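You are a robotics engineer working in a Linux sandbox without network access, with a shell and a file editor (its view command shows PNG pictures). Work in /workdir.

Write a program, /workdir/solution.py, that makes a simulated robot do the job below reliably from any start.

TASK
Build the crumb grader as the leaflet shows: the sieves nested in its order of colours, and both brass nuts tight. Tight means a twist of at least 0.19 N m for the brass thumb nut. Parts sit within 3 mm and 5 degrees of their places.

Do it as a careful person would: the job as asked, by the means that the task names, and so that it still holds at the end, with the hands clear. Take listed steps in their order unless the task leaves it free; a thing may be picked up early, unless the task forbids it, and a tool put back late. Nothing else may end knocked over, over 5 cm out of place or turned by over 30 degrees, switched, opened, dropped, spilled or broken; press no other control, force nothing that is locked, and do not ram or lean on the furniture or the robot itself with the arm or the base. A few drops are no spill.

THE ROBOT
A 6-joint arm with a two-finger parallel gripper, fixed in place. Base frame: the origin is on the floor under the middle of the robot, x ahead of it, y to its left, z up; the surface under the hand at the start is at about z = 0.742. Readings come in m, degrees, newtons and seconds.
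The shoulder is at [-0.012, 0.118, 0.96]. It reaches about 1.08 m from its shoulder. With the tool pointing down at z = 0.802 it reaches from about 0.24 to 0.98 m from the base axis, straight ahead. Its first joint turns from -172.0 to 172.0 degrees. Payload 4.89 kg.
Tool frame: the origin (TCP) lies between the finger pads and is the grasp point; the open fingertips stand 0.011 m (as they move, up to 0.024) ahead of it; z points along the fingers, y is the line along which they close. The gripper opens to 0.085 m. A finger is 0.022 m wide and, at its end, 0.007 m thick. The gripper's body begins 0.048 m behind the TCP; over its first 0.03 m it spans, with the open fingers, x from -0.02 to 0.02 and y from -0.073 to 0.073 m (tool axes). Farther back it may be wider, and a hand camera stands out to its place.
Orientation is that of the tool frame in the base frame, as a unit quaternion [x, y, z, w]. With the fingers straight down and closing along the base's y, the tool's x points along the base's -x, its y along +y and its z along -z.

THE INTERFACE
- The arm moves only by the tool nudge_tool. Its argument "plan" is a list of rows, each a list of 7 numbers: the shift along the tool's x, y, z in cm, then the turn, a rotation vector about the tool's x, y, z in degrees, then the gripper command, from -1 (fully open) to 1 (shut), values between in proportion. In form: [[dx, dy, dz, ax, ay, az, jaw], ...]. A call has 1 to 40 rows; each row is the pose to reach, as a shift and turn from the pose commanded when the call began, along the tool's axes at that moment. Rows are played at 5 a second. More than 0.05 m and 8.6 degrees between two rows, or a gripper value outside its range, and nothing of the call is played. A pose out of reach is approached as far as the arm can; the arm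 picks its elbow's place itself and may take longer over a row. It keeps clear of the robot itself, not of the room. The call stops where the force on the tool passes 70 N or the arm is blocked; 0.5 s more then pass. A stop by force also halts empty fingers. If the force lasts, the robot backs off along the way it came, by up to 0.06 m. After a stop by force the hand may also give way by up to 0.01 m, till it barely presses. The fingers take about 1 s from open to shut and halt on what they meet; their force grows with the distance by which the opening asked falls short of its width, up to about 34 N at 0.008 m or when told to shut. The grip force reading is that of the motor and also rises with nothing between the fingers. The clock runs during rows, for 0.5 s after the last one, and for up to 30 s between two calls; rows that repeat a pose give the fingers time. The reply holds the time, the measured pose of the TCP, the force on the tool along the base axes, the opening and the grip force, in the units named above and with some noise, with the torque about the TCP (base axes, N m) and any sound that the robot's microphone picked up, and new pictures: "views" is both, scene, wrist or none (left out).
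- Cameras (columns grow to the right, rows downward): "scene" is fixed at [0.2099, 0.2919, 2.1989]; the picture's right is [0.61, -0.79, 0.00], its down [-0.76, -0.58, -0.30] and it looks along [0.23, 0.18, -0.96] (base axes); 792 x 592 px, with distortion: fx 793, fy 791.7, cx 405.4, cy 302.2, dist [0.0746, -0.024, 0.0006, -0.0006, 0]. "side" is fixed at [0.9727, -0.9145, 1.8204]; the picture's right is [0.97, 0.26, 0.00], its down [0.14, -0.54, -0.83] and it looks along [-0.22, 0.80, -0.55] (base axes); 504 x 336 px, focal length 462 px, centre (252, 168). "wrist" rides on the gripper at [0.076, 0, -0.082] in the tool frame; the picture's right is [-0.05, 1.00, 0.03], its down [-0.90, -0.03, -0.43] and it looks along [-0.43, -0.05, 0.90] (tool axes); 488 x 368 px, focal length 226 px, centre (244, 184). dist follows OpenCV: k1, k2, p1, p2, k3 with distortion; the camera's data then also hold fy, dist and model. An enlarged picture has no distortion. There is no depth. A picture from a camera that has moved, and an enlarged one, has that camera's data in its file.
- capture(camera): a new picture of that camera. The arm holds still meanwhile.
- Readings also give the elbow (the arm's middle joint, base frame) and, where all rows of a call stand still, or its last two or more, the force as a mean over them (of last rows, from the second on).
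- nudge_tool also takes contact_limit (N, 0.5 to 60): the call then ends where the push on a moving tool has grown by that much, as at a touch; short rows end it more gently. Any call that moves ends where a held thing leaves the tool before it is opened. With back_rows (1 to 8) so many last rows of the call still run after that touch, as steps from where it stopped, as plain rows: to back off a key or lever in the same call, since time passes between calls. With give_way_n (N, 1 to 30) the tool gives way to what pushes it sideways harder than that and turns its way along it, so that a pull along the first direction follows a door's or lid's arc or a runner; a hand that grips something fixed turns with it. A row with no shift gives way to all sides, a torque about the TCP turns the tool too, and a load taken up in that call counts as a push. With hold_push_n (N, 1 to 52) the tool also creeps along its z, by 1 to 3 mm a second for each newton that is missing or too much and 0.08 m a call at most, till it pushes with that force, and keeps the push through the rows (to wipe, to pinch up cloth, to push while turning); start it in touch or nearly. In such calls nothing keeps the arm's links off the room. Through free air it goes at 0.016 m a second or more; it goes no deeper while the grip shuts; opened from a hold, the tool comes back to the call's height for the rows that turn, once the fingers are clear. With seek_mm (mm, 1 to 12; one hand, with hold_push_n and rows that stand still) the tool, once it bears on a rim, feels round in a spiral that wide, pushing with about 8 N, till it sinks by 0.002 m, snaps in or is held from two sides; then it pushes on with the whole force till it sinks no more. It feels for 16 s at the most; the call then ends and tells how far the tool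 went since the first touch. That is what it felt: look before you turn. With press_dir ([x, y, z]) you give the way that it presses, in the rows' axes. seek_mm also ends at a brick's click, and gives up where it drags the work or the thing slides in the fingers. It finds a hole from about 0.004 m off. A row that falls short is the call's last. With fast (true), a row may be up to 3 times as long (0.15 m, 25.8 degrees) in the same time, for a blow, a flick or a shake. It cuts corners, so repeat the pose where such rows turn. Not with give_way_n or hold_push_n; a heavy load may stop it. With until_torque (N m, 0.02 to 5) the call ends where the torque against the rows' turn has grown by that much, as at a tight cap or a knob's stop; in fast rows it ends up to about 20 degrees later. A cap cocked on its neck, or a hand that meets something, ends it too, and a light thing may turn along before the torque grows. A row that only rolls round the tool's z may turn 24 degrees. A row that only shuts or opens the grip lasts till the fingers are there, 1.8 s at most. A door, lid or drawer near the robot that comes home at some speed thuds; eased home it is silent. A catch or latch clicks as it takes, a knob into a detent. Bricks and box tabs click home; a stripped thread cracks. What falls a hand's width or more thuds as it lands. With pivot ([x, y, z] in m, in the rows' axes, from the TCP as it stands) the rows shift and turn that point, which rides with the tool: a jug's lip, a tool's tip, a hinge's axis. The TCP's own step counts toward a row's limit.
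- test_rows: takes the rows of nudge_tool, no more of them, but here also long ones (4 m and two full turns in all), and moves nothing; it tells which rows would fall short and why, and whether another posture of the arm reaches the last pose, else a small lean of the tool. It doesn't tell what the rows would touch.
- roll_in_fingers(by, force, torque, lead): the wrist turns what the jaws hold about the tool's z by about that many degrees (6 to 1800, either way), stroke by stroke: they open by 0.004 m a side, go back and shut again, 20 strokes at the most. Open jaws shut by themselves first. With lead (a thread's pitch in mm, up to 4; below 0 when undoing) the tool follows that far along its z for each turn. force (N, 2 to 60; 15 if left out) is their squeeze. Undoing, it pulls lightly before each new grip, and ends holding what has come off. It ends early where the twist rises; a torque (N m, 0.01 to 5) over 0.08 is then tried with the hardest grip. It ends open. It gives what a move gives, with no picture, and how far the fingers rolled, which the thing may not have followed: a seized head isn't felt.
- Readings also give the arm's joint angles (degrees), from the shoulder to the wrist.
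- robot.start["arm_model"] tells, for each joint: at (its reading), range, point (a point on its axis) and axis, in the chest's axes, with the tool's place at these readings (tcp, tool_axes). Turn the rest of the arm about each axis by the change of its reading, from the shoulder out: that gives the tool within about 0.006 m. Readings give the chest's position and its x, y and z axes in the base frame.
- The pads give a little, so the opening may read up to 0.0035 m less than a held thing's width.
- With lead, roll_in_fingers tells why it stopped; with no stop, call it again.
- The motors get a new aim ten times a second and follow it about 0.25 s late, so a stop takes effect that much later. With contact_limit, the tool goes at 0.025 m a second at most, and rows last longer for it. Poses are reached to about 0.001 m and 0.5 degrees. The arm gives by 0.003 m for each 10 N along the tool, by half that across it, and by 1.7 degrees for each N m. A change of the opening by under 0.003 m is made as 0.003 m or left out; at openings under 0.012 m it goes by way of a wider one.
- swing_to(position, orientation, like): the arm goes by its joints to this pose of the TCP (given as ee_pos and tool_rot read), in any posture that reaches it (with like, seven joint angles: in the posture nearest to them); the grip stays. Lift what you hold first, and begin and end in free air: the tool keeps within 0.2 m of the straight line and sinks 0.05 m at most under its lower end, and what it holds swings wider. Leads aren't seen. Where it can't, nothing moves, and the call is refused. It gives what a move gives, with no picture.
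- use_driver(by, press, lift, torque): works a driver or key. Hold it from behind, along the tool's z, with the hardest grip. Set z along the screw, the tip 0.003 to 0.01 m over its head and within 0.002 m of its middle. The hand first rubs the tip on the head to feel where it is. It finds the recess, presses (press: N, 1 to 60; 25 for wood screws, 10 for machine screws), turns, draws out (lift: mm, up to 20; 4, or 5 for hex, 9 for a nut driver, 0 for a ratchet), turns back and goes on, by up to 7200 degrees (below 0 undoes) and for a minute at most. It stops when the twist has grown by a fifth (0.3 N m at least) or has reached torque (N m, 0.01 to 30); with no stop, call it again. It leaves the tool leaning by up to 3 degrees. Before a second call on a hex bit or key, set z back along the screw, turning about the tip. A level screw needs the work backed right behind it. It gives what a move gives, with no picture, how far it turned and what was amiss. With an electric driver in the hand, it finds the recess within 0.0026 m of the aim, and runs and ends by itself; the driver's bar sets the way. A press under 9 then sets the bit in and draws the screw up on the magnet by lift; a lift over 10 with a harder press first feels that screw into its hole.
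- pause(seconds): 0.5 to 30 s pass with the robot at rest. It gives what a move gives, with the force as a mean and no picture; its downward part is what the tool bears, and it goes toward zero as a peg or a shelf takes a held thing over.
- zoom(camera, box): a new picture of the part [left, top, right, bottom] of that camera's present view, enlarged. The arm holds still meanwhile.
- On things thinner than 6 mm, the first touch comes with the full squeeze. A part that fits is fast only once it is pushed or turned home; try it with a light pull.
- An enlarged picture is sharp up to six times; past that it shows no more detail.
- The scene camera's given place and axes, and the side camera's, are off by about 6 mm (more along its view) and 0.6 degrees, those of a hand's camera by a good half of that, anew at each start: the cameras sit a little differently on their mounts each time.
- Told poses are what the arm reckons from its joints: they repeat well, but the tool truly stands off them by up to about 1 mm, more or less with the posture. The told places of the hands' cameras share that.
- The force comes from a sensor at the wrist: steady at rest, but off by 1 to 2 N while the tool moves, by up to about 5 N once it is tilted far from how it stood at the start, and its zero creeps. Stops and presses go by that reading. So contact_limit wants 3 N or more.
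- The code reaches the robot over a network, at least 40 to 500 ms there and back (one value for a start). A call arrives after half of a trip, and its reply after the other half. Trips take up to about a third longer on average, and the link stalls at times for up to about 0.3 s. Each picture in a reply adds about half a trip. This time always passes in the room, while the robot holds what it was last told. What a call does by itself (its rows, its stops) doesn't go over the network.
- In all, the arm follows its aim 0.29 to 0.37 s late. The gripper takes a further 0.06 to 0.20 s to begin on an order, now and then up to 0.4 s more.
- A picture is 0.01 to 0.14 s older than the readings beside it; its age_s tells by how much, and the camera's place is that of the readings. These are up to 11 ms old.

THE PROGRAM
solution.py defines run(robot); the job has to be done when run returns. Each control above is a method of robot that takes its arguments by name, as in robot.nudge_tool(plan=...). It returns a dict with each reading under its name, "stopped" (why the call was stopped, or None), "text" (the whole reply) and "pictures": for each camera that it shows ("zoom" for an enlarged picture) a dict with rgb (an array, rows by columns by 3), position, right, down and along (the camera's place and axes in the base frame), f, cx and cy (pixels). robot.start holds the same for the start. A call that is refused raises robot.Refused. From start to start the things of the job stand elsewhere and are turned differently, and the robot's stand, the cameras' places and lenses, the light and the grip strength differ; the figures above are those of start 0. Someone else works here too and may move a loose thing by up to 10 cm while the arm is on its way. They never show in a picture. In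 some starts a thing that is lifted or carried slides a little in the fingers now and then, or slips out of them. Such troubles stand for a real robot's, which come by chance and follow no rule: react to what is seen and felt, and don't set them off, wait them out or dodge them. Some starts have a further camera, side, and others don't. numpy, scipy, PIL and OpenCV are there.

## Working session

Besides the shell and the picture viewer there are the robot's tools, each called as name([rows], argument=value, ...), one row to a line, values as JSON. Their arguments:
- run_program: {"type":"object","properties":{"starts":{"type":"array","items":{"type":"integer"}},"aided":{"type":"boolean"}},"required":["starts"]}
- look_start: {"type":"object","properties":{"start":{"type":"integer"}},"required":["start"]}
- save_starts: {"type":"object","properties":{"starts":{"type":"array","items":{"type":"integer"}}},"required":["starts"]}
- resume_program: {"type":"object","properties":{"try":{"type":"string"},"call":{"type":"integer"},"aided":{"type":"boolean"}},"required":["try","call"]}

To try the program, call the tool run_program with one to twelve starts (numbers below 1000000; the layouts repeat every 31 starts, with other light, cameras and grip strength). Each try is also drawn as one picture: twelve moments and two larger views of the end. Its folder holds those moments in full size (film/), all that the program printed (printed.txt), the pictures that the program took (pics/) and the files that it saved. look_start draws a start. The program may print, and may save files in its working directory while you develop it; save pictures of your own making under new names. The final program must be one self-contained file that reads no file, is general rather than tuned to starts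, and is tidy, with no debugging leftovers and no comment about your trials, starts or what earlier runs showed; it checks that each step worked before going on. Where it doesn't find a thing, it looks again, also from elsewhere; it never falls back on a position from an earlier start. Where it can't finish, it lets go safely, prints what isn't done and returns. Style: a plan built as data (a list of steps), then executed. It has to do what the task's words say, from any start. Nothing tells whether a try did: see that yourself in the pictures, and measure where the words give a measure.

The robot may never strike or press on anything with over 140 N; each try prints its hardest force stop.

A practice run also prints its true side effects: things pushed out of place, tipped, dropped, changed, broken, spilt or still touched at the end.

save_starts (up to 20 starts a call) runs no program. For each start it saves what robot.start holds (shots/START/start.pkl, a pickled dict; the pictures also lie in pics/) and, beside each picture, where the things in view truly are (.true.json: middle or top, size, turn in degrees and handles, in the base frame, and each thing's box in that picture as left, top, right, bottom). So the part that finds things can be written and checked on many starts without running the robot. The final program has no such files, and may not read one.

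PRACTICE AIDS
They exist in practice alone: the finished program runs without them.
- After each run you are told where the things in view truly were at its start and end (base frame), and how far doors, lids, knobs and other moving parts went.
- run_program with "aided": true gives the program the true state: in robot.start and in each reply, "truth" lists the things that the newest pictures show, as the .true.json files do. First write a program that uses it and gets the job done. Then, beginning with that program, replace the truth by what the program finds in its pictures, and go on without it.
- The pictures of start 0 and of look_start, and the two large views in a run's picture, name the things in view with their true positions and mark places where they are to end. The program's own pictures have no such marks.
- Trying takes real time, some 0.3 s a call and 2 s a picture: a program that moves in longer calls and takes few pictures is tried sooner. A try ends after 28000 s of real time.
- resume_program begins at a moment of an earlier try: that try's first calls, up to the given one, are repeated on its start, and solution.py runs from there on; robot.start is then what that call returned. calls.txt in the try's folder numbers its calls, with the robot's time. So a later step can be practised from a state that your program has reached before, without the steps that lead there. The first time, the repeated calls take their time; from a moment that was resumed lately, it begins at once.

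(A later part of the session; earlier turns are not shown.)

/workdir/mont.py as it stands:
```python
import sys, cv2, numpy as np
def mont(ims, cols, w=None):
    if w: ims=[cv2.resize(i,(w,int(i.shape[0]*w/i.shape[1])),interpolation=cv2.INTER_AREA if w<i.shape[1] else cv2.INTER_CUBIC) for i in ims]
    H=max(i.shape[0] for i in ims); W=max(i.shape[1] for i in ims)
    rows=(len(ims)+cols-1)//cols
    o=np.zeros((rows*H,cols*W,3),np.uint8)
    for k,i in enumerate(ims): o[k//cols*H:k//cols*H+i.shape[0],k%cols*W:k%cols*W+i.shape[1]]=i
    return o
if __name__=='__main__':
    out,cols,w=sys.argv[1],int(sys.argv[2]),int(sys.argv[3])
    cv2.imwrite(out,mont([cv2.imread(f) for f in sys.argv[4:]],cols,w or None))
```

View /workdir/v/a.png

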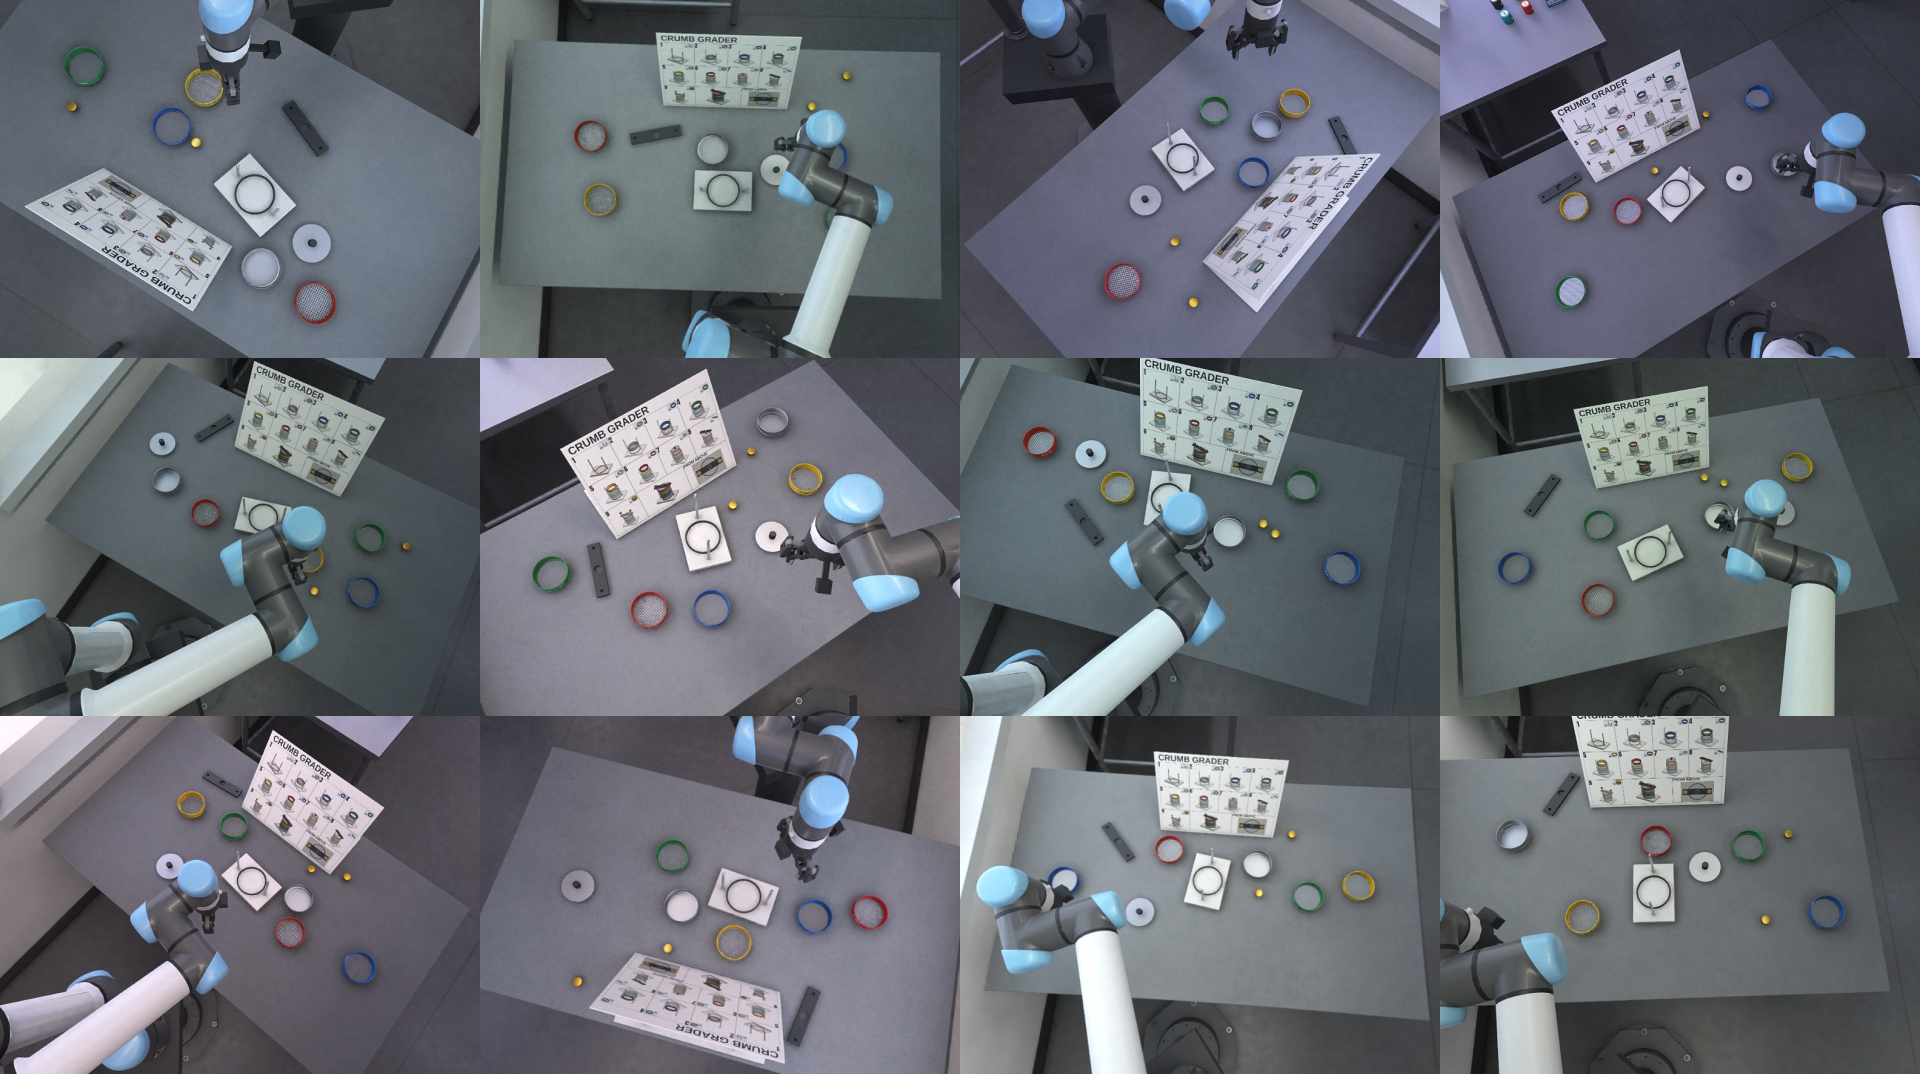

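View /workdir/v/b.png

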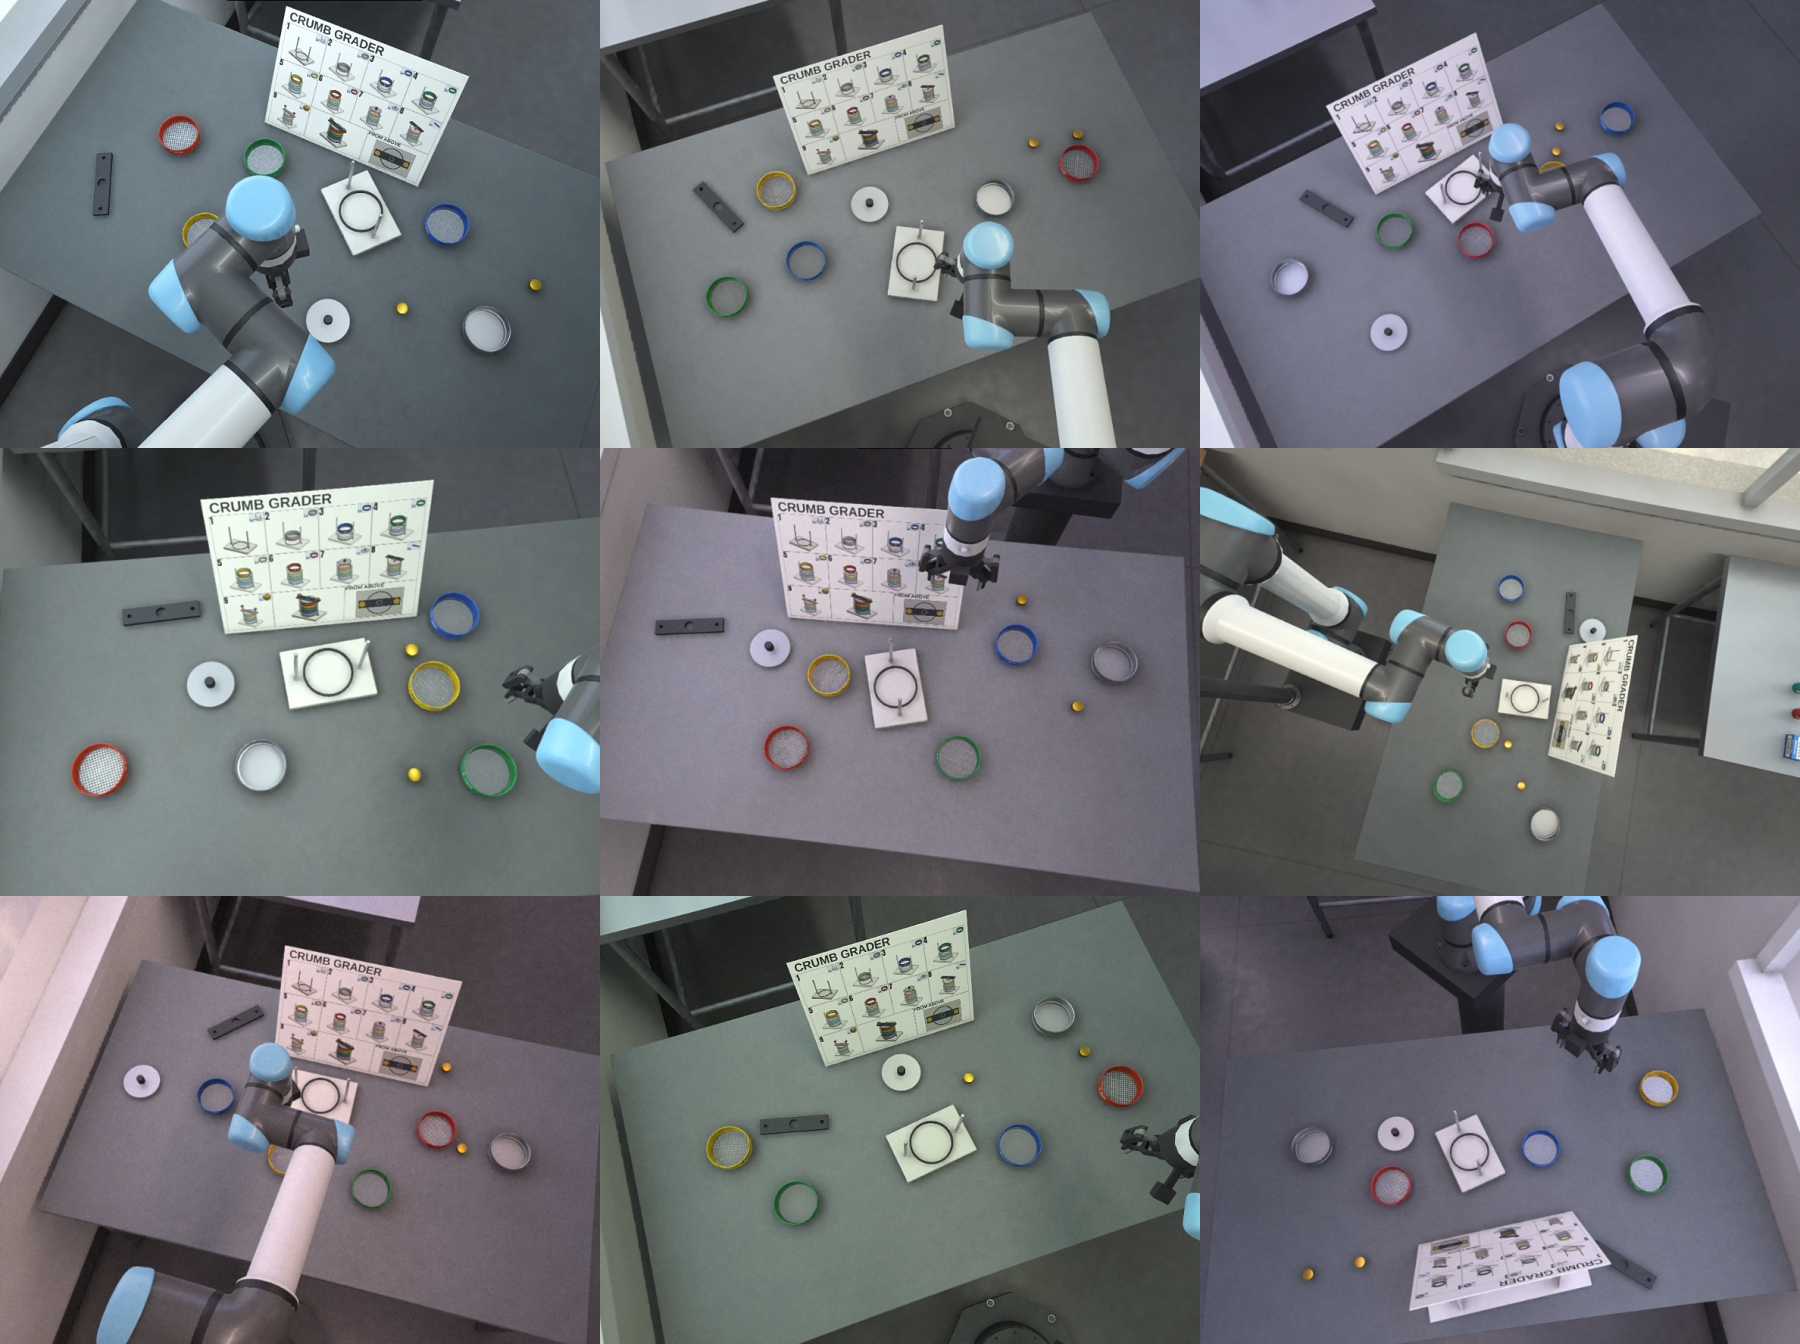

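```bash
cd /workdir; cat > base.py <<'E'
import numpy as np, cv2, pickle
from scipy.spatial.transform import Rotation as Rot
def down(yaw, lean=0.0):
    """tool x toward heading yaw (deg)"""
    a=np.radians(yaw); x=np.array([np.cos(a),np.sin(a),0]); z=np.array([0,0,-1.])
    return np.c_[x,np.cross(z,x),z]@Rot.from_euler('y',lean,degrees=True).as_matrix()
class Arm:
    def __init__(s,robot):
        s.r=robot; s.last=robot.start; s.jaw=-1.; s.n=0
    @property
    def p(s): return np.array(s.last['ee_pos'])
    @property
    def R(s): return Rot.from_quat(s.last['tool_rot']).as_matrix()
    def go(s,p,R=None,jaw=None,step=.04,hold=1,**kw):
        p0,R0=s.p,s.R
        if R is None: R=R0
        if jaw is not None: s.jaw=jaw
        d=R0.T@(np.array(p)-p0); w=Rot.from_matrix(R0.T@R).as_rotvec(degrees=True)
        n=int(max(1,np.ceil(np.linalg.norm(d)/step),np.ceil(np.linalg.norm(w)/8)))
        rows=[[*(100*d*k/n),*(w*k/n),s.jaw] for k in range(1,n+1)]
        rows+=rows[-1:]*hold
        s.last=s.r.nudge_tool(plan=[[float(v) for v in r] for r in rows],**kw)
        print('go',np.round(p,4),'->',s.last['ee_pos'],s.last['stopped'],s.last['contact_force'],s.last['opening'],s.last['time_s'])
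        return s.last
    def save(s,name,pic):
        pickle.dump((pic,s.last['ee_pos'],s.last['tool_rot']),open(name+'.pkl','wb'))
def proj(pic,P):
    d=np.atleast_2d(P)-pic['position']; z=d@pic['along']
    x=d@pic['right']/z; y=d@pic['down']/z
    if 'dist' in pic:
        k1,k2,p1,p2,k3=pic['dist']; r=x*x+y*y; g=1+k1*r+k2*r*r+k3*r**3
        x,y=x*g+2*p1*x*y+p2*(r+2*x*x),y*g+p1*(r+2*y*y)+2*p2*x*y
    return np.c_[x*pic['f']+pic['cx'],y*pic.get('fy',pic['f'])+pic['cy']]
E
cat base.py - > solution.py <<'E'
def run(robot):
    a=Arm(robot)
    T={t['name']:t for t in robot.start['truth']}
    print(robot.start['truth'])
    r=robot.zoom(camera='scene',box=[225,70,490,265]); print(r['text']); print({k:(v if k!='rgb' else v.shape) for k,v in r['pictures']['zoom'].items()})
    robot.zoom(camera='scene',box=[235,120,365,215])
    robot.zoom(camera='scene',box=[350,90,480,190])
    robot.zoom(camera='scene',box=[255,170,385,260])
    robot.zoom(camera='scene',box=[350,150,480,245])
    for name,h in [('red sieve',.09),('bottom pan',.09),('sieve lid',.09),('brass thumb nut',.06),('clamp bar',.08),('sieve stand',.2)]:
        c=np.array(T[name]['centre'])
        yaw=np.degrees(np.arctan2(c[1],c[0]))+180
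        R=down(yaw)
        p=c+R[:,0]*0.02
        a.go([p[0],p[1],1.03],R)
        r=a.go([p[0],p[1],.742+h],R,views='wrist'); print(r['text'])
        pic=r['pictures']['wrist']; a.save(name,pic)
        u=proj(pic,c)[0]; w=np.linalg.norm(proj(pic,c+pic['right']*T[name]['size'][0]*.7)[0]-u)
        r=robot.zoom(camera='wrist',box=[int(max(0,u[0]-w)),int(max(0,u[1]-w*.75)),int(min(488,u[0]+w)),int(min(368,u[1]+w*.75))]); print(r['text']); print({k:(v if k!='rgb' else v.shape) for k,v in r['pictures']['zoom'].items()})
        a.save(name+'_z',r['pictures']['zoom'])
        a.go([p[0],p[1],1.03],R)
E
```

```text
(no output)
```

run_program(starts=[0], aided=true)

```text
start 0: the program ran to its end; ended at 50 s after 29 calls; force stops 0; side effects: none; picture: runs/003_start0/film.png
truly, at the start (base frame, m): sieve stand middle [0.518, 0.572, 0.823], turned -55.0 degrees; bottom pan middle [0.229, 0.663, 0.757], turned 61.0 degrees; blue sieve middle [0.499, 0.925, 0.757], turned -63.0 degrees; green sieve middle [0.717, 0.24, 0.757], turned -102.0 degrees; yellow sieve middle [0.241, 0.862, 0.757], turned 37.0 degrees; red sieve middle [0.638, 0.418, 0.757], turned 160.0 degrees; sieve lid middle [0.867, 0.42, 0.758], turned 39.0 degrees; clamp bar middle [0.445, 0.763, 0.747], turned -40.0 degrees; brass thumb nut middle [0.729, 0.516, 0.751], turned 47.0 degrees; brass thumb nut middle [0.95, 0.17, 0.751], turned -11.0 degrees
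truly, at the end (base frame, m): sieve stand middle [0.518, 0.572, 0.823], turned -55.0 degrees; bottom pan middle [0.229, 0.663, 0.757], turned 61.0 degrees; blue sieve middle [0.499, 0.925, 0.757], turned -63.0 degrees; green sieve middle [0.717, 0.24, 0.757], turned -102.0 degrees; yellow sieve middle [0.241, 0.862, 0.757], turned 37.0 degrees; red sieve middle [0.638, 0.418, 0.757], turned 160.0 degrees; sieve lid middle [0.867, 0.42, 0.758], turned 39.0 degrees; clamp bar middle [0.445, 0.763, 0.747], turned -40.0 degrees; brass thumb nut middle [0.729, 0.516, 0.751], turned 47.0 degrees; brass thumb nut middle [0.95, 0.17, 0.751], turned -11.0 degrees; grader leaflet middle [0.727, 0.751, 0.874], turned -42.0 degrees
0.0]
chest position: [-0.0001, 0.0001, 0.9599]
chest axes: [[1.0, -0.0001, 0.0], [0.0001, 1.0, 0.0], [0.0, 0.0, 1.0]]
9.20 times; it has an f, cx and cy of its own
{'position': array([0.8546, 0.1525, 0.8841]), 'right': array([-0.1237,  0.9919, -0.0278]), 'down': array([0.8915, 0.1234, 0.436 ]), 'along': array([ 0.4359,  0.0291, -0.8995]), 'f': 2083.2, 'cx': 129.0, 'cy': -184.0, 'age_s': 0.039, 'rgb': (368, 488, 3)}
go [0.9303 0.1665 1.03  ] -> [0.9288, 0.1662, 0.9821] None [0.0, -0.4, 0.2] 0.0853 32.9
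go [0.4349 0.7457 1.03  ] -> [0.434, 0.7444, 1.0329] None [-0.1, -0.1, 0.2] 0.0853 38.1
go [0.4349 0.7457 0.822 ] -> [0.4345, 0.7447, 0.8225] None [0.0, -0.3, 0.1] 0.0853 40.4
time_s: 40.4
ee_pos: [0.4345, 0.7447, 0.8225]
tool_rot: [-0.499, 0.866, -0.002, -0.001]
contact_force: [0.0, -0.3, 0.1]
torque: [0.04, -0.01, 0.01]
opening: 0.0853
grasp_force: 0.1
joint angles: [54.1, 56.4, 0.0, 53.0, 109.2, 90.1, -5.8]
elbow: [0.2619, 0.291, 1.1952]
joints allow a turn about the tool's z of: [180.0, -170.0]
chest position: [-0.0001, 0.0001, 0.9599]
chest axes: [[1.0, 0.0, 0.0], [0.0, 1.0, 0.0], [0.0, 0.0, 1.0]]
1.70 times; it has an f, cx and cy of its own
{'position': array([0.3968, 0.6787, 0.9045]), 'right': array([-0.8387,  0.5439, -0.0289]), 'down': array([0.4804, 0.7638, 0.4312]), 'along': array([ 0.2565,  0.3477, -0.9018]), 'f': 385.0, 'cx': 224.4, 'cy': 144.0, 'age_s': 0.037, 'rgb': (368, 488, 3)}
go [0.4349 0.7457 1.03  ] -> [0.4357, 0.7454, 1.0294] None [-0.1, -0.3, 0.5] 0.0853 43.3
go [0.5046 0.5572 1.03  ] -> [0.5053, 0.557, 1.0298] None [0.1, 0.2, 0.6] 0.0853 45.6
go [0.5046 0.5572 0.942 ] -> [0.5044, 0.5572, 0.9421] None [-0.1, -0.2, 0.4] 0.0853 47.2
time_s: 47.2
ee_pos: [0.5044, 0.5572, 0.9421]
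tool_rot: [-0.406, 0.914, 0.001, -0.001]
contact_force: [-0.1, -0.2, 0.4]
torque: [0.01, -0.02, 0.01]
opening: 0.0853
grasp_force: 0.1
joint angles: [40.5, 32.9, 0.0, 76.8, 109.7, 89.8, -7.4]
elbow: [0.231, 0.1549, 1.317]
joints allow a turn about the tool's z of: [180.0, -160.0]
chest position: [-0.0001, 0.0001, 0.9599]
chest axes: [[1.0, 0.0, 0.0], [0.0, 1.0, 0.0], [0.0, 0.0, 1.0]]
1.85 times; it has an f, cx and cy of its own
{'position': array([0.4539, 0.5   , 1.0242]), 'right': array([-0.7068,  0.707 , -0.0227]), 'down': array([0.6301, 0.6439, 0.434 ]), 'along': array([ 0.3214,  0.2926, -0.9006]), 'f': 418.6, 'cx': 225.5, 'cy': 185.8, 'age_s': 0.05, 'rgb': (368, 488, 3)}
go [0.5046 0.5572 1.03  ] -> [0.5042, 0.5582, 1.0301] None [-0.2, -0.3, 0.6] 0.0853 49.5
```

```bash
cd /workdir; ls runs/003_start0 runs/003_start0/pics; head -40 runs/003_start0/printed.txt; cat runs/003_start0/calls.txt | head; python3 mont.py v/a.png 2 0 $(ls runs/003_start0/pics/*zoom*.png | head -5 | tail -4);  python3 mont.py v/b.png 4 0 $(ls runs/003_start0/pics/*.png | tail -12)
```

```text
runs/003_start0:
bottom pan.pkl
bottom pan_z.pkl
brass thumb nut.pkl
brass thumb nut_z.pkl
calls.txt
clamp bar.pkl
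clamp bar_z.pkl
film
film.png
pics
printed.txt
red sieve.pkl
red sieve_z.pkl
sieve lid.pkl
sieve lid_z.pkl
sieve stand.pkl
sieve stand_z.pkl
solution.py

runs/003_start0/pics:
000_scene.json
000_scene.png
000_side.json
000_side.png
000_wrist.json
000_wrist.png
001_zoom.json
001_zoom.png
002_zoom.json
002_zoom.png
003_zoom.json
003_zoom.png
004_zoom.json
004_zoom.png
005_zoom.json
005_zoom.png
007_wrist.json
007_wrist.png
009_zoom.json
009_zoom.png
013_wrist.json
013_wrist.png
014_zoom.json
014_zoom.png
018_wrist.json
018_wrist.png
019_zoom.json
019_zoom.png
023_wrist.json
023_wrist.png
024_zoom.json
024_zoom.png
028_wrist.json
028_wrist.png
029_zoom.json
029_zoom.png
033_wrist.json
033_wrist.png
034_zoom.json
034_zoom.png
[{'name': 'sieve stand', 'centre': [0.518, 0.572, 0.823], 'size': [0.186, 0.127, 0.163], 'yaw': -55.0, 'tilt': 0, 'foot_top_z': [0.742, 0.905]}, {'name': 'bottom pan', 'centre': [0.229, 0.663, 0.757], 'size': [0.101, 0.101, 0.03], 'yaw': 61.0, 'tilt': 0, 'foot_top_z': [0.742, 0.772]}, {'name': 'blue sieve', 'centre': [0.499, 0.925, 0.757], 'size': [0.101, 0.101, 0.03], 'yaw': -63.0, 'tilt': 0, 'foot_top_z': [0.742, 0.772]}, {'name': 'green sieve', 'centre': [0.717, 0.24, 0.757], 'size': [0.101, 0.101, 0.03], 'yaw': -102.0, 'tilt': 0, 'foot_top_z': [0.742, 0.772]}, {'name': 'yellow sieve', 'centre': [0.241, 0.862, 0.757], 'size': [0.101, 0.101, 0.03], 'yaw': 37.0, 'tilt': 0, 'foot_top_z': [0.742, 0.772]}, {'name': 'red sieve', 'centre': [0.638, 0.418, 0.757], 'size': [0.101, 0.101, 0.03], 'yaw': 160.0, 'tilt': 0, 'foot_top_z': [0.742, 0.772]}, {'name': 'sieve lid', 'centre': [0.867, 0.42, 0.758], 'size': [0.101, 0.101, 0.031], 'yaw': 39.0, 'tilt': 0, 'foot_top_z': [0.742, 0.773]}, {'name': 'clamp bar', 'centre': [0.445, 0.763, 0.747], 'size': [0.166, 0.037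, 0.01], 'yaw': -40.0, 'tilt': 0, 'foot_top_z': [0.742, 0.752]}, {'name': 'brass thumb nut', 'centre': [0.729, 0.516, 0.751], 'size': [0.027, 0.027, 0.019], 'yaw': 47.0, 'tilt': 0, 'foot_top_z': [0.742, 0.761]}, {'name': 'brass thumb nut', 'centre': [0.95, 0.17, 0.751], 'size': [0.027, 0.027, 0.019], 'yaw': -11.0, 'tilt': 0, 'foot_top_z': [0.742, 0.761]}]
3.00 times; it has an f, cx and cy of its own
{'position': array([0.2099, 0.2919, 2.1989]), 'right': array([ 0.6067, -0.7949,  0.    ]), 'down': array([-0.7595, -0.5797, -0.2951]), 'along': array([ 0.2346,  0.179 , -0.9555]), 'f': 2377.9, 'cx': 538.5, 'cy': 695.9, 'age_s': 0.07, 'rgb': (588, 792, 3)}
go [0.6213 0.407  1.03  ] -> [0.6214, 0.4069, 1.0295] None [-0.2, -0.1, 0.0] 0.0853 4.2
go [0.6213 0.407  0.832 ] -> [0.6224, 0.4076, 0.8324] None [-0.3, -0.2, 0.0] 0.0853 6.2
time_s: 6.2
ee_pos: [0.6224, 0.4076, 0.8324]
tool_rot: [-0.285, 0.959, 0.002, 0.001]
contact_force: [-0.3, -0.2, 0.0]
torque: [0.04, -0.03, 0.01]
opening: 0.0853
grasp_force: 0.0
joint angles: [24.8, 37.5, 0.0, 87.2, 124.8, 89.8, -8.4]
elbow: [0.2921, 0.1151, 1.2971]
joints allow a turn about the tool's z of: [180.0, -160.0]
chest position: [-0.0001, 0.0001, 0.9599]
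chest axes: [[1.0, 0.0, 0.0], [0.0, 1.0, 0.0], [0.0, 0.0, 1.0]]
2.79 times; it has an f, cx and cy of its own
{'position': array([0.5589, 0.3652, 0.9141]), 'right': array([-0.5038,  0.8635, -0.0238]), 'down': array([0.7717, 0.4622, 0.4369]), 'along': array([ 0.3883,  0.2018, -0.8992]), 'f': 631.4, 'cx': 211.9, 'cy': 126.8, 'age_s': 0.05, 'rgb': (368, 488, 3)}
go [0.6213 0.407  1.03  ] -> [0.6202, 0.4079, 1.0301] None [-0.2, -0.2, -0.3] 0.0853 8.9
go [0.2225 0.6441 1.03  ] -> [0.2213, 0.6424, 1.0305] None [0.2, -0.2, 0.1] 0.0853 12.4
go [0.2225 0.6441 0.832 ] -> [0.2221, 0.6431, 0.832] None [0.2, -0.2, 0.4] 0.0853 14.4
time_s: 14.4
ee_pos: [0.2221, 0.6431, 0.832]
tool_rot: [-0.584, 0.812, 0.002, -0.002]
contact_force: [0.2, -0.2, 0.4]
torque: [0.02, 0.02, 0.0]
opening: 0.0853
grasp_force: 0.1
joint angles: [64.1, 34.1, 0.0, 93.2, 127.1, 89.7, -7.3]
elbow: [0.1581, 0.2167, 1.312]
joints allow a turn about the tool's z of: [180.0, -160.0]
chest position: [-0.0001, 0.0001, 0.9599]
chest axes: [[1.0, 0.0, 0.0], [0.0, 1.0, 0.0], [0.0, 0.0, 1.0]]
2.79 times; it has an f, cx and cy of its own
{'position': array([0.1987, 0.5707, 0.9144]), 'right': array([-0.9301,  0.3666, -0.0212]), 'down': array([0.3222, 0.8424, 0.432 ]), 'along': array([ 0.1762,  0.3949, -0.9017]), 'f': 631.4, 'cx': 214.7, 'cy': 118.5, 'age_s': 0.056, 'rgb': (368, 488, 3)}
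go [0.2225 0.6441 1.03  ] -> [0.2221, 0.6452, 1.0305] None [0.0, 0.0, 0.2] 0.0853 17.1
go [0.849  0.4113 1.03  ] -> [0.8193, 0.4185, 1.0306] None [0.0, 0.0, 0.1] 0.0853 21.4
go [0.849  0.4113 0.832 ] -> [0.8493, 0.4111, 0.8325] None [-0.1, -0.3, 0.6] 0.0853 23.7
time_s: 23.7
1 0.2 s zoom
2 0.6 s zoom
3 1.0 s zoom
4 1.4 s zoom
5 1.9 s zoom
6 4.2 s nudge_tool
7 6.2 s nudge_tool
8 6.7 s zoom
9 8.9 s nudge_tool
10 12.4 s nudge_tool
```

View /workdir/v/a.png

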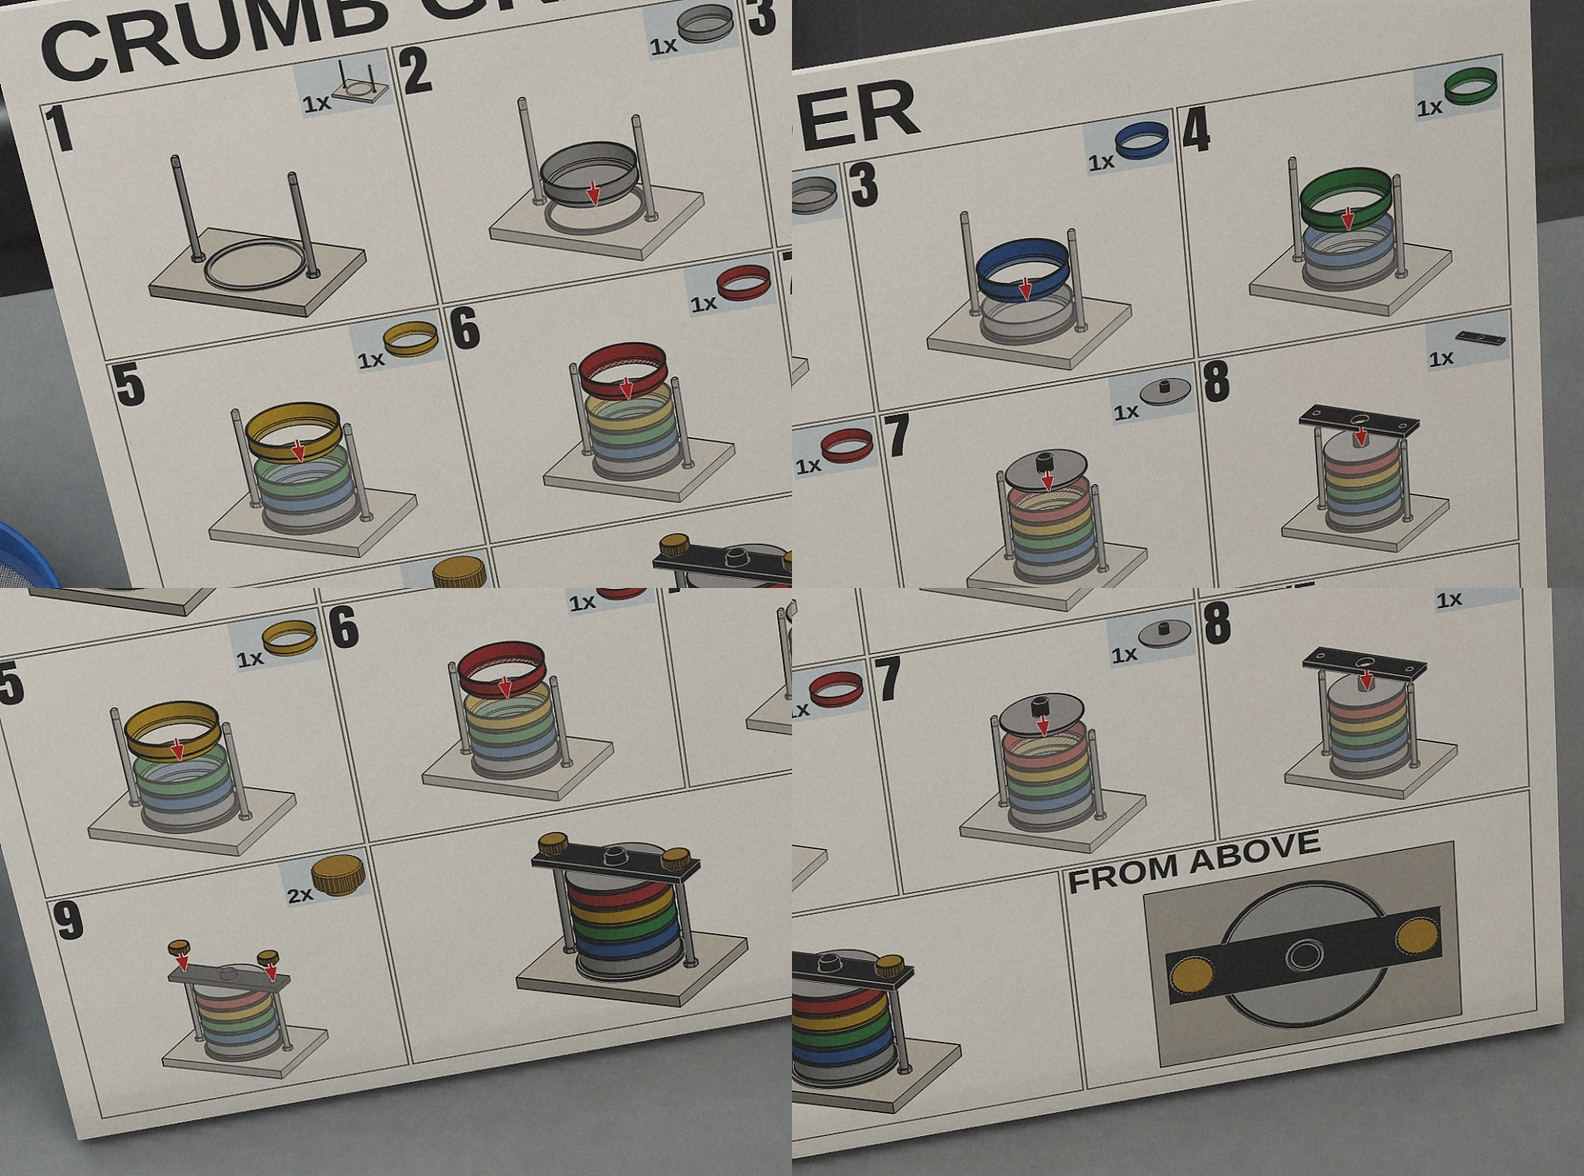

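View /workdir/v/b.png

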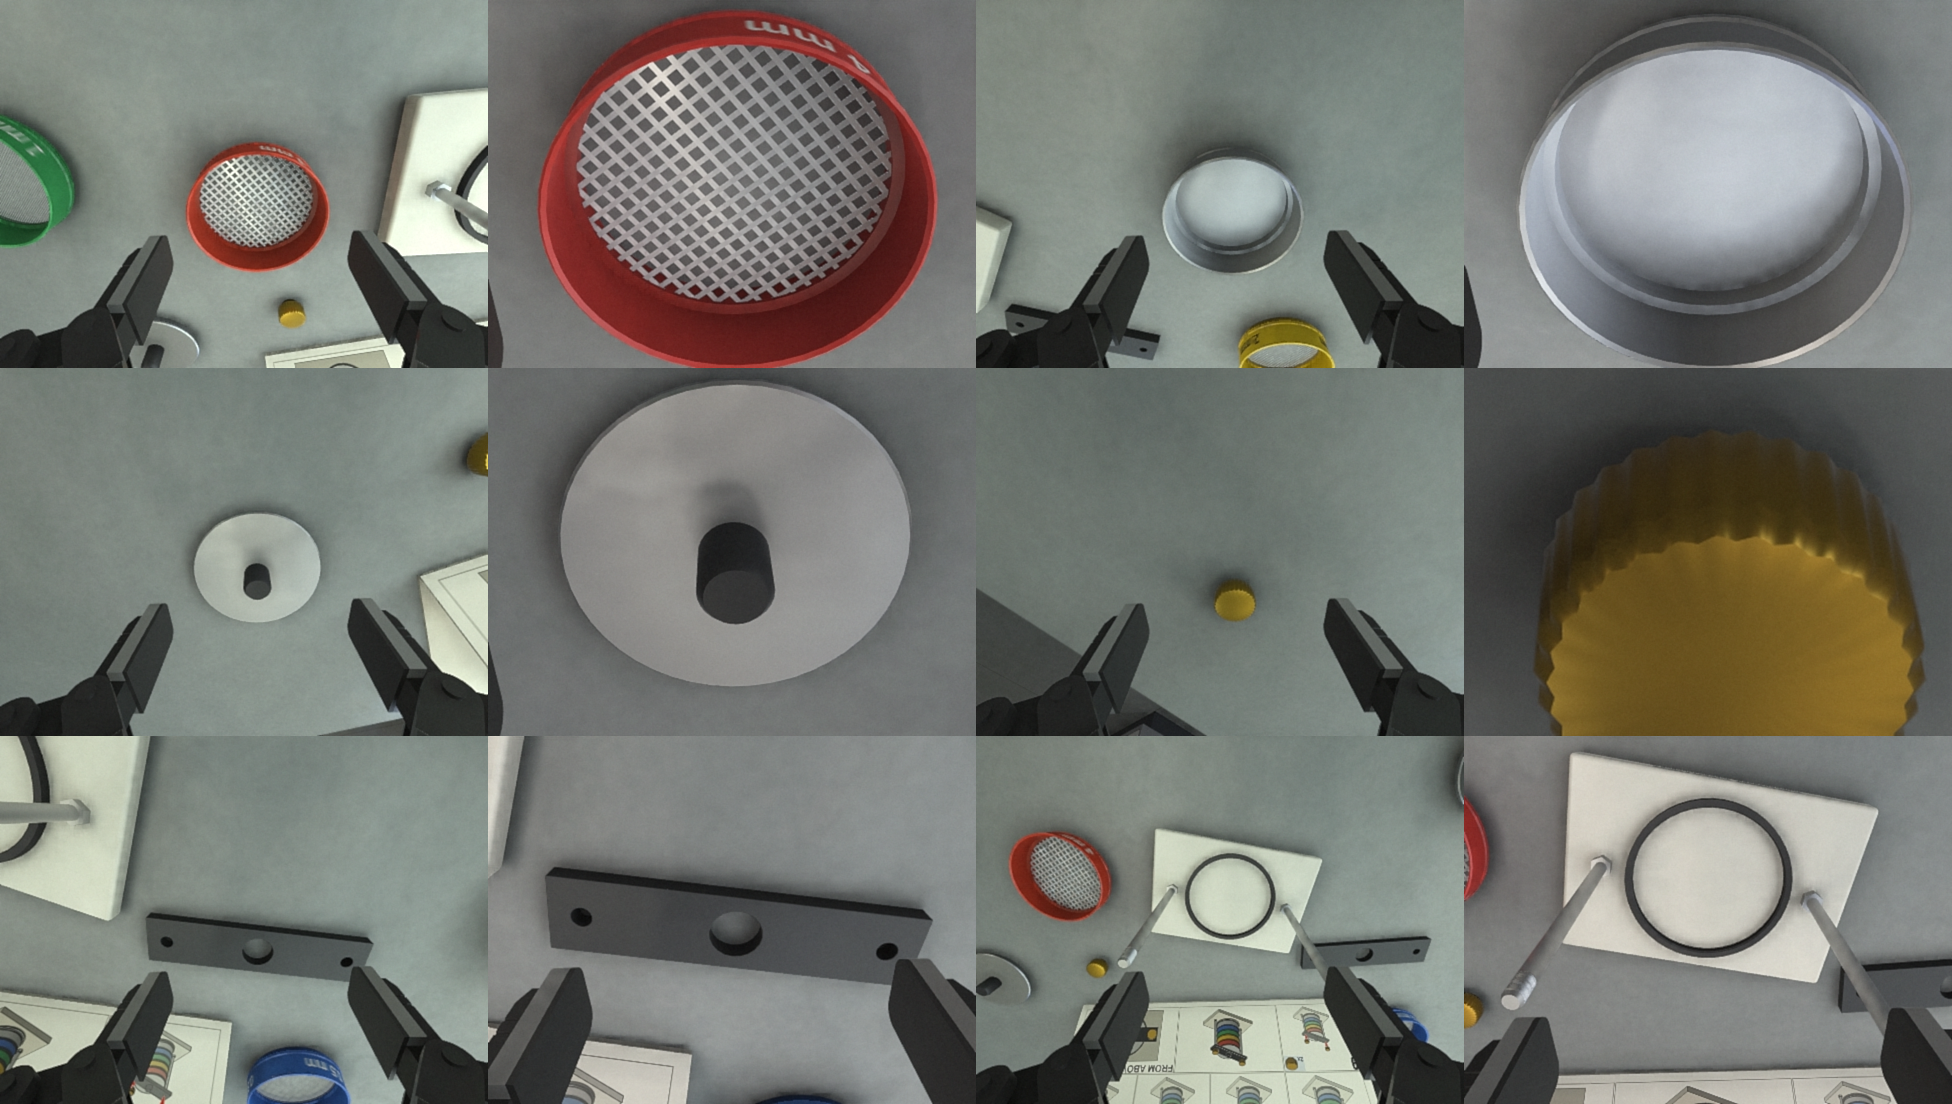

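save_starts(starts=[1000,2001,3002,4003,5004,60005,70006,80007,90008,100009,200010,300011,400012,500013,600014,700015,800016,900017,999998,123456])

```text
shots/1000: start.pkl, pics/000_scene.true.json, pics/000_wrist.true.json, pics/000_side.true.json
shots/2001: start.pkl, pics/000_scene.true.json, pics/000_wrist.true.json, pics/000_side.true.json
shots/3002: start.pkl, pics/000_scene.true.json, pics/000_wrist.true.json, pics/000_side.true.json
shots/4003: start.pkl, pics/000_scene.true.json, pics/000_wrist.true.json, pics/000_side.true.json
shots/5004: start.pkl, pics/000_scene.true.json, pics/000_wrist.true.json, pics/000_side.true.json
shots/60005: start.pkl, pics/000_scene.true.json, pics/000_wrist.true.json, pics/000_side.true.json
shots/70006: start.pkl, pics/000_scene.true.json, pics/000_wrist.true.json, pics/000_side.true.json
shots/80007: start.pkl, pics/000_scene.true.json, pics/000_wrist.true.json, pics/000_side.true.json
shots/90008: start.pkl, pics/000_scene.true.json, pics/000_wrist.true.json, pics/000_side.true.json
shots/100009: start.pkl, pics/000_scene.true.json, pics/000_wrist.true.json, pics/000_side.true.json
shots/200010: start.pkl, pics/000_scene.true.json, pics/000_wrist.true.json, pics/000_side.true.json
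shots/300011: start.pkl, pics/000_scene.true.json, pics/000_wrist.true.json, pics/000_side.true.json
shots/400012: start.pkl, pics/000_scene.true.json, pics/000_wrist.true.json, pics/000_side.true.json
shots/500013: start.pkl, pics/000_scene.true.json, pics/000_wrist.true.json, pics/000_side.true.json
shots/600014: start.pkl, pics/000_scene.true.json, pics/000_wrist.true.json, pics/000_side.true.json
shots/700015: start.pkl, pics/000_scene.true.json, pics/000_wrist.true.json, pics/000_side.true.json
shots/800016: start.pkl, pics/000_scene.true.json, pics/000_wrist.true.json, pics/000_side.true.json
shots/900017: start.pkl, pics/000_scene.true.json, pics/000_wrist.true.json, pics/000_side.true.json
shots/999998: start.pkl, pics/000_scene.true.json, pics/000_wrist.true.json, pics/000_side.true.json
shots/123456: start.pkl, pics/000_scene.true.json, pics/000_wrist.true.json, pics/000_side.true.json
```

```bash
cd /workdir; cat > truth.py <<'E'
import json,pickle,numpy as np,os
def things(s):
    T={}
    for c in ['scene','wrist','side']:
        f=f'/workdir/shots/{s}/pics/000_{c}.true.json'
        if os.path.exists(f):
            for x in json.load(open(f))['things']: T[(x['name'],tuple(x['centre']))]=x
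    return list(T.values())
def start(s): return pickle.load(open(f'/workdir/shots/{s}/start.pkl','rb'))
def allstarts(): return sorted(int(x) for x in os.listdir('/workdir/shots'))
E
python3 - <<'E'
from truth import *
from scipy.spatial.transform import Rotation as Rot
np.set_printoptions(precision=3,suppress=True,linewidth=200)
for s in allstarts():
    d=start(s); t=things(s); t0=things(s%31)
    same={(x['name'],tuple(x['centre']),x['tilt']) for x in t if 'leaf' not in x['name']}=={(x['name'],tuple(x['centre']),x['tilt']) for x in t0 if 'leaf' not in x['name']}
    w=d['pictures']['wrist']; R=Rot.from_quat(d['tool_rot']).as_matrix()
    if s>25: print(s,same,len(d['pictures']),d['arm_model']['point'][0],d['chest position'][2],np.array(d['joint angles']).round(),R.T@(w['position']-d['ee_pos']),R.T@w['along'],'dist' in w)
print(start(26)['arm_model'])
E
```

```text
26 True 3 [0.06, 0.0, 0.0] 0.96 [-41.   9.   0.  98. 108.  90. -41.] [ 0.086  0.001 -0.084] [-0.439  0.023  0.898] False
27 True 3 [0.06, 0.0, 0.0] 0.96 [ -6.  -0.   0. 102. 102.  90.  -6.] [ 0.084 -0.004 -0.085] [-0.431  0.015  0.902] False
28 True 3 [0.06, 0.0, 0.0] 0.9599 [ 43.   6.   0. 105. 111.  90.  43.] [ 0.083 -0.002 -0.085] [-0.488 -0.027  0.873] False
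29 True 3 [0.06, 0.0, 0.0] 0.96 [  7.   2.   0. 107. 109.  90.   7.] [ 0.078 -0.005 -0.081] [-0.394 -0.045  0.918] False
30 True 3 [0.06, 0.0, 0.0] 0.9601 [55.  8.  0. 91. 99. 90. 55.] [ 0.077  0.    -0.082] [-0.424  0.067  0.903] False
31 True 3 [0.06, 0.0, 0.0] 0.96 [ 50.   7.   0. 100. 107.  90.  50.] [ 0.076 -0.001 -0.081] [-0.483 -0.037  0.875] False
32 False 3 [0.06, 0.0, 0.0] 0.96 [ 53.  -7.   0. 116. 109.  90.  53.] [ 0.077 -0.004 -0.082] [-0.468  0.03   0.883] False
33 True 3 [0.06, 0.0, 0.0] 0.9599 [-18. -10.   0. 120. 111.  90. -18.] [ 0.08  -0.003 -0.08 ] [-0.353  0.012  0.935] False
34 False 3 [0.06, 0.0, 0.0] 0.9599 [ 30. -14.   0. 111.  97.  90.  30.] [ 0.081 -0.003 -0.084] [-0.425 -0.044  0.904] False
35 True 3 [0.06, 0.0, 0.0] 0.96 [ 13. -13.   0. 115. 102.  90.  13.] [ 0.077 -0.005 -0.081] [-0.479 -0.018  0.878] False
36 True 3 [0.06, 0.0, 0.0] 0.96 [-23.  -2.   0. 114. 112.  90. -23.] [ 0.079  0.001 -0.078] [-0.504 -0.009  0.864] False
37 True 3 [0.06, 0.0, 0.0] 0.9601 [ -0.  -4.   0. 100.  96.  90.  -0.] [ 0.081 -0.003 -0.08 ] [-0.39   0.014  0.921] False
38 False 3 [0.06, 0.0, 0.0] 0.9601 [-21.  -1.   0.  98.  97.  90. -21.] [ 0.079 -0.005 -0.081] [-0.376  0.018  0.926] False
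39 True 3 [0.06, 0.0, 0.0] 0.9602 [-23.  14.   0.  98. 112.  90. -23.] [ 0.084 -0.004 -0.085] [-0.437 -0.065  0.897] False
1000 True 3 [0.06, 0.0, 0.0] 0.9601 [-53.   7.   0.  91.  98.  90. -52.] [ 0.082 -0.004 -0.084] [-0.378  0.015  0.926] False
2001 True 3 [0.06, 0.0, 0.0] 0.96 [ 26.   2.   0. 107. 110.  90.  26.] [ 0.083 -0.005 -0.086] [-0.356 -0.071  0.932] False
3002 True 3 [0.06, 0.0, 0.0] 0.96 [-27.  -1.   0. 109. 108.  90. -27.] [ 0.086 -0.002 -0.083] [-0.494 -0.005  0.869] False
4003 True 3 [0.06, 0.0, 0.0] 0.9601 [ -7.   4.   0. 104. 108.  90.  -7.] [ 0.083 -0.005 -0.083] [-0.42  -0.036  0.907] False
5004 True 3 [0.06, 0.0, 0.0] 0.96 [ 53.   6.   0.  98. 104.  90.  53.] [ 0.082 -0.002 -0.08 ] [-0.473 -0.01   0.881] False
60005 True 3 [0.06, 0.0, 0.0] 0.9599 [ 21.  -2.   0. 116. 113.  90.  21.] [ 0.078  0.003 -0.079] [-0.417  0.001  0.909] False
70006 True 3 [0.06, 0.0, 0.0] 0.96 [-40. -14.   0. 114. 100.  90. -40.] [ 0.079  0.002 -0.082] [-0.354  0.06   0.933] False
80007 False 3 [0.06, 0.0, 0.0] 0.96 [  3.   3.   0. 102. 105.  90.   3.] [ 0.084 -0.005 -0.084] [-0.375 -0.065  0.925] False
90008 False 3 [0.06, 0.0, 0.0] 0.96 [ 36.  10.   0.  90. 100.  90.  36.] [ 0.08  -0.005 -0.082] [-0.443  0.036  0.896] False
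100009 True 3 [0.06, 0.0, 0.0] 0.96 [ 41.   9.   0.  98. 108.  90.  41.] [ 0.08   0.001 -0.084] [-0.474  0.053  0.879] False
123456 False 3 [0.06, 0.0, 0.0] 0.9599 [ 34.  -5.   0. 117. 112.  90.  34.] [ 0.084 -0.003 -0.081] [-0.374 -0.041  0.927] False
200010 True 3 [0.06, 0.0, 0.0] 0.9602 [ 19.   2.   0. 109. 110.  90.  19.] [ 0.082 -0.002 -0.083] [-0.419 -0.043  0.907] False
300011 True 3 [0.06, 0.0, 0.0] 0.9601 [  6.   2.   0. 106. 107.  90.   6.] [ 0.082  0.006 -0.085] [-0.426  0.052  0.903] False
400012 False 3 [0.06, 0.0, 0.0] 0.9602 [  9. -14.   0. 116. 102.  90.   9.] [ 0.078 -0.003 -0.085] [-0.442 -0.042  0.896] False
500013 False 3 [0.06, 0.0, 0.0] 0.96 [ 49.  -2.   0. 113. 111.  90.  49.] [ 0.081 -0.006 -0.085] [-0.425  0.019  0.905] False
600014 True 3 [0.06, 0.0, 0.0] 0.9601 [  9.   2.   0. 106. 107.  90.   9.] [ 0.078  0.001 -0.082] [-0.488 -0.051  0.871] False
700015 True 3 [0.06, 0.0, 0.0] 0.9599 [-40. -17.   0. 113.  97.  90. -40.] [ 0.082 -0.001 -0.081] [-0.441  0.015  0.898] False
800016 True 3 [0.06, 0.0, 0.0] 0.9601 [ 66.  -7.   0. 112. 105.  90.  66.] [ 0.079 -0.006 -0.081] [-0.44  -0.062  0.896] False
900017 False 3 [0.06, 0.0, 0.0] 0.96 [-23. -12.   0. 118. 107.  90. -23.] [ 0.078  0.002 -0.083] [-0.462 -0.037  0.886] False
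999998 True 3 [0.06, 0.0, 0.0] 0.96 [ 15.   8.   0.  95. 103.  90.  15.] [ 0.077 -0.002 -0.08 ] [-0.402 -0.05   0.914] False
{'at': [-40.99, 9.05, 0.0, 98.42, 107.63, 90.13, -41.03], 'range': [[-170.0, 170.0], [-95.0, 112.0], [0.0, 0.0], [2.0, 164.0], [-66.0, 273.0], [-170.0, 170.0], [-175.0, 175.0]], 'point': [[0.06, 0.0, 0.0], [0.1505, 0.1042, 0.0], [0.1505, 0.1042, 0.0], [0.115, -0.0386, 0.4197], [0.3973, -0.2838, 0.302], [0.4806, -0.188, 0.302], [0.5561, -0.2539, 0.2023]], 'axis': [[0.0, 0.0, 1.0], [0.656, 0.7548, 0.0], [0.0, 0.0, 0.0], [0.656, 0.7548, 0.0], [-0.656, -0.7548, 0.0], [-0.7548, 0.656, -0.0028], [0.0006, -0.0035, -1.0]], 'slides': [False, False, False, False, False, False, False], 'tcp': [0.5562, -0.2544, 0.0602], 'tool_axes': [[-1.0, -0.0006, -0.0006], [-0.0006, 1.0, -0.0035], [0.0006, -0.0035, -1.0]]}
```

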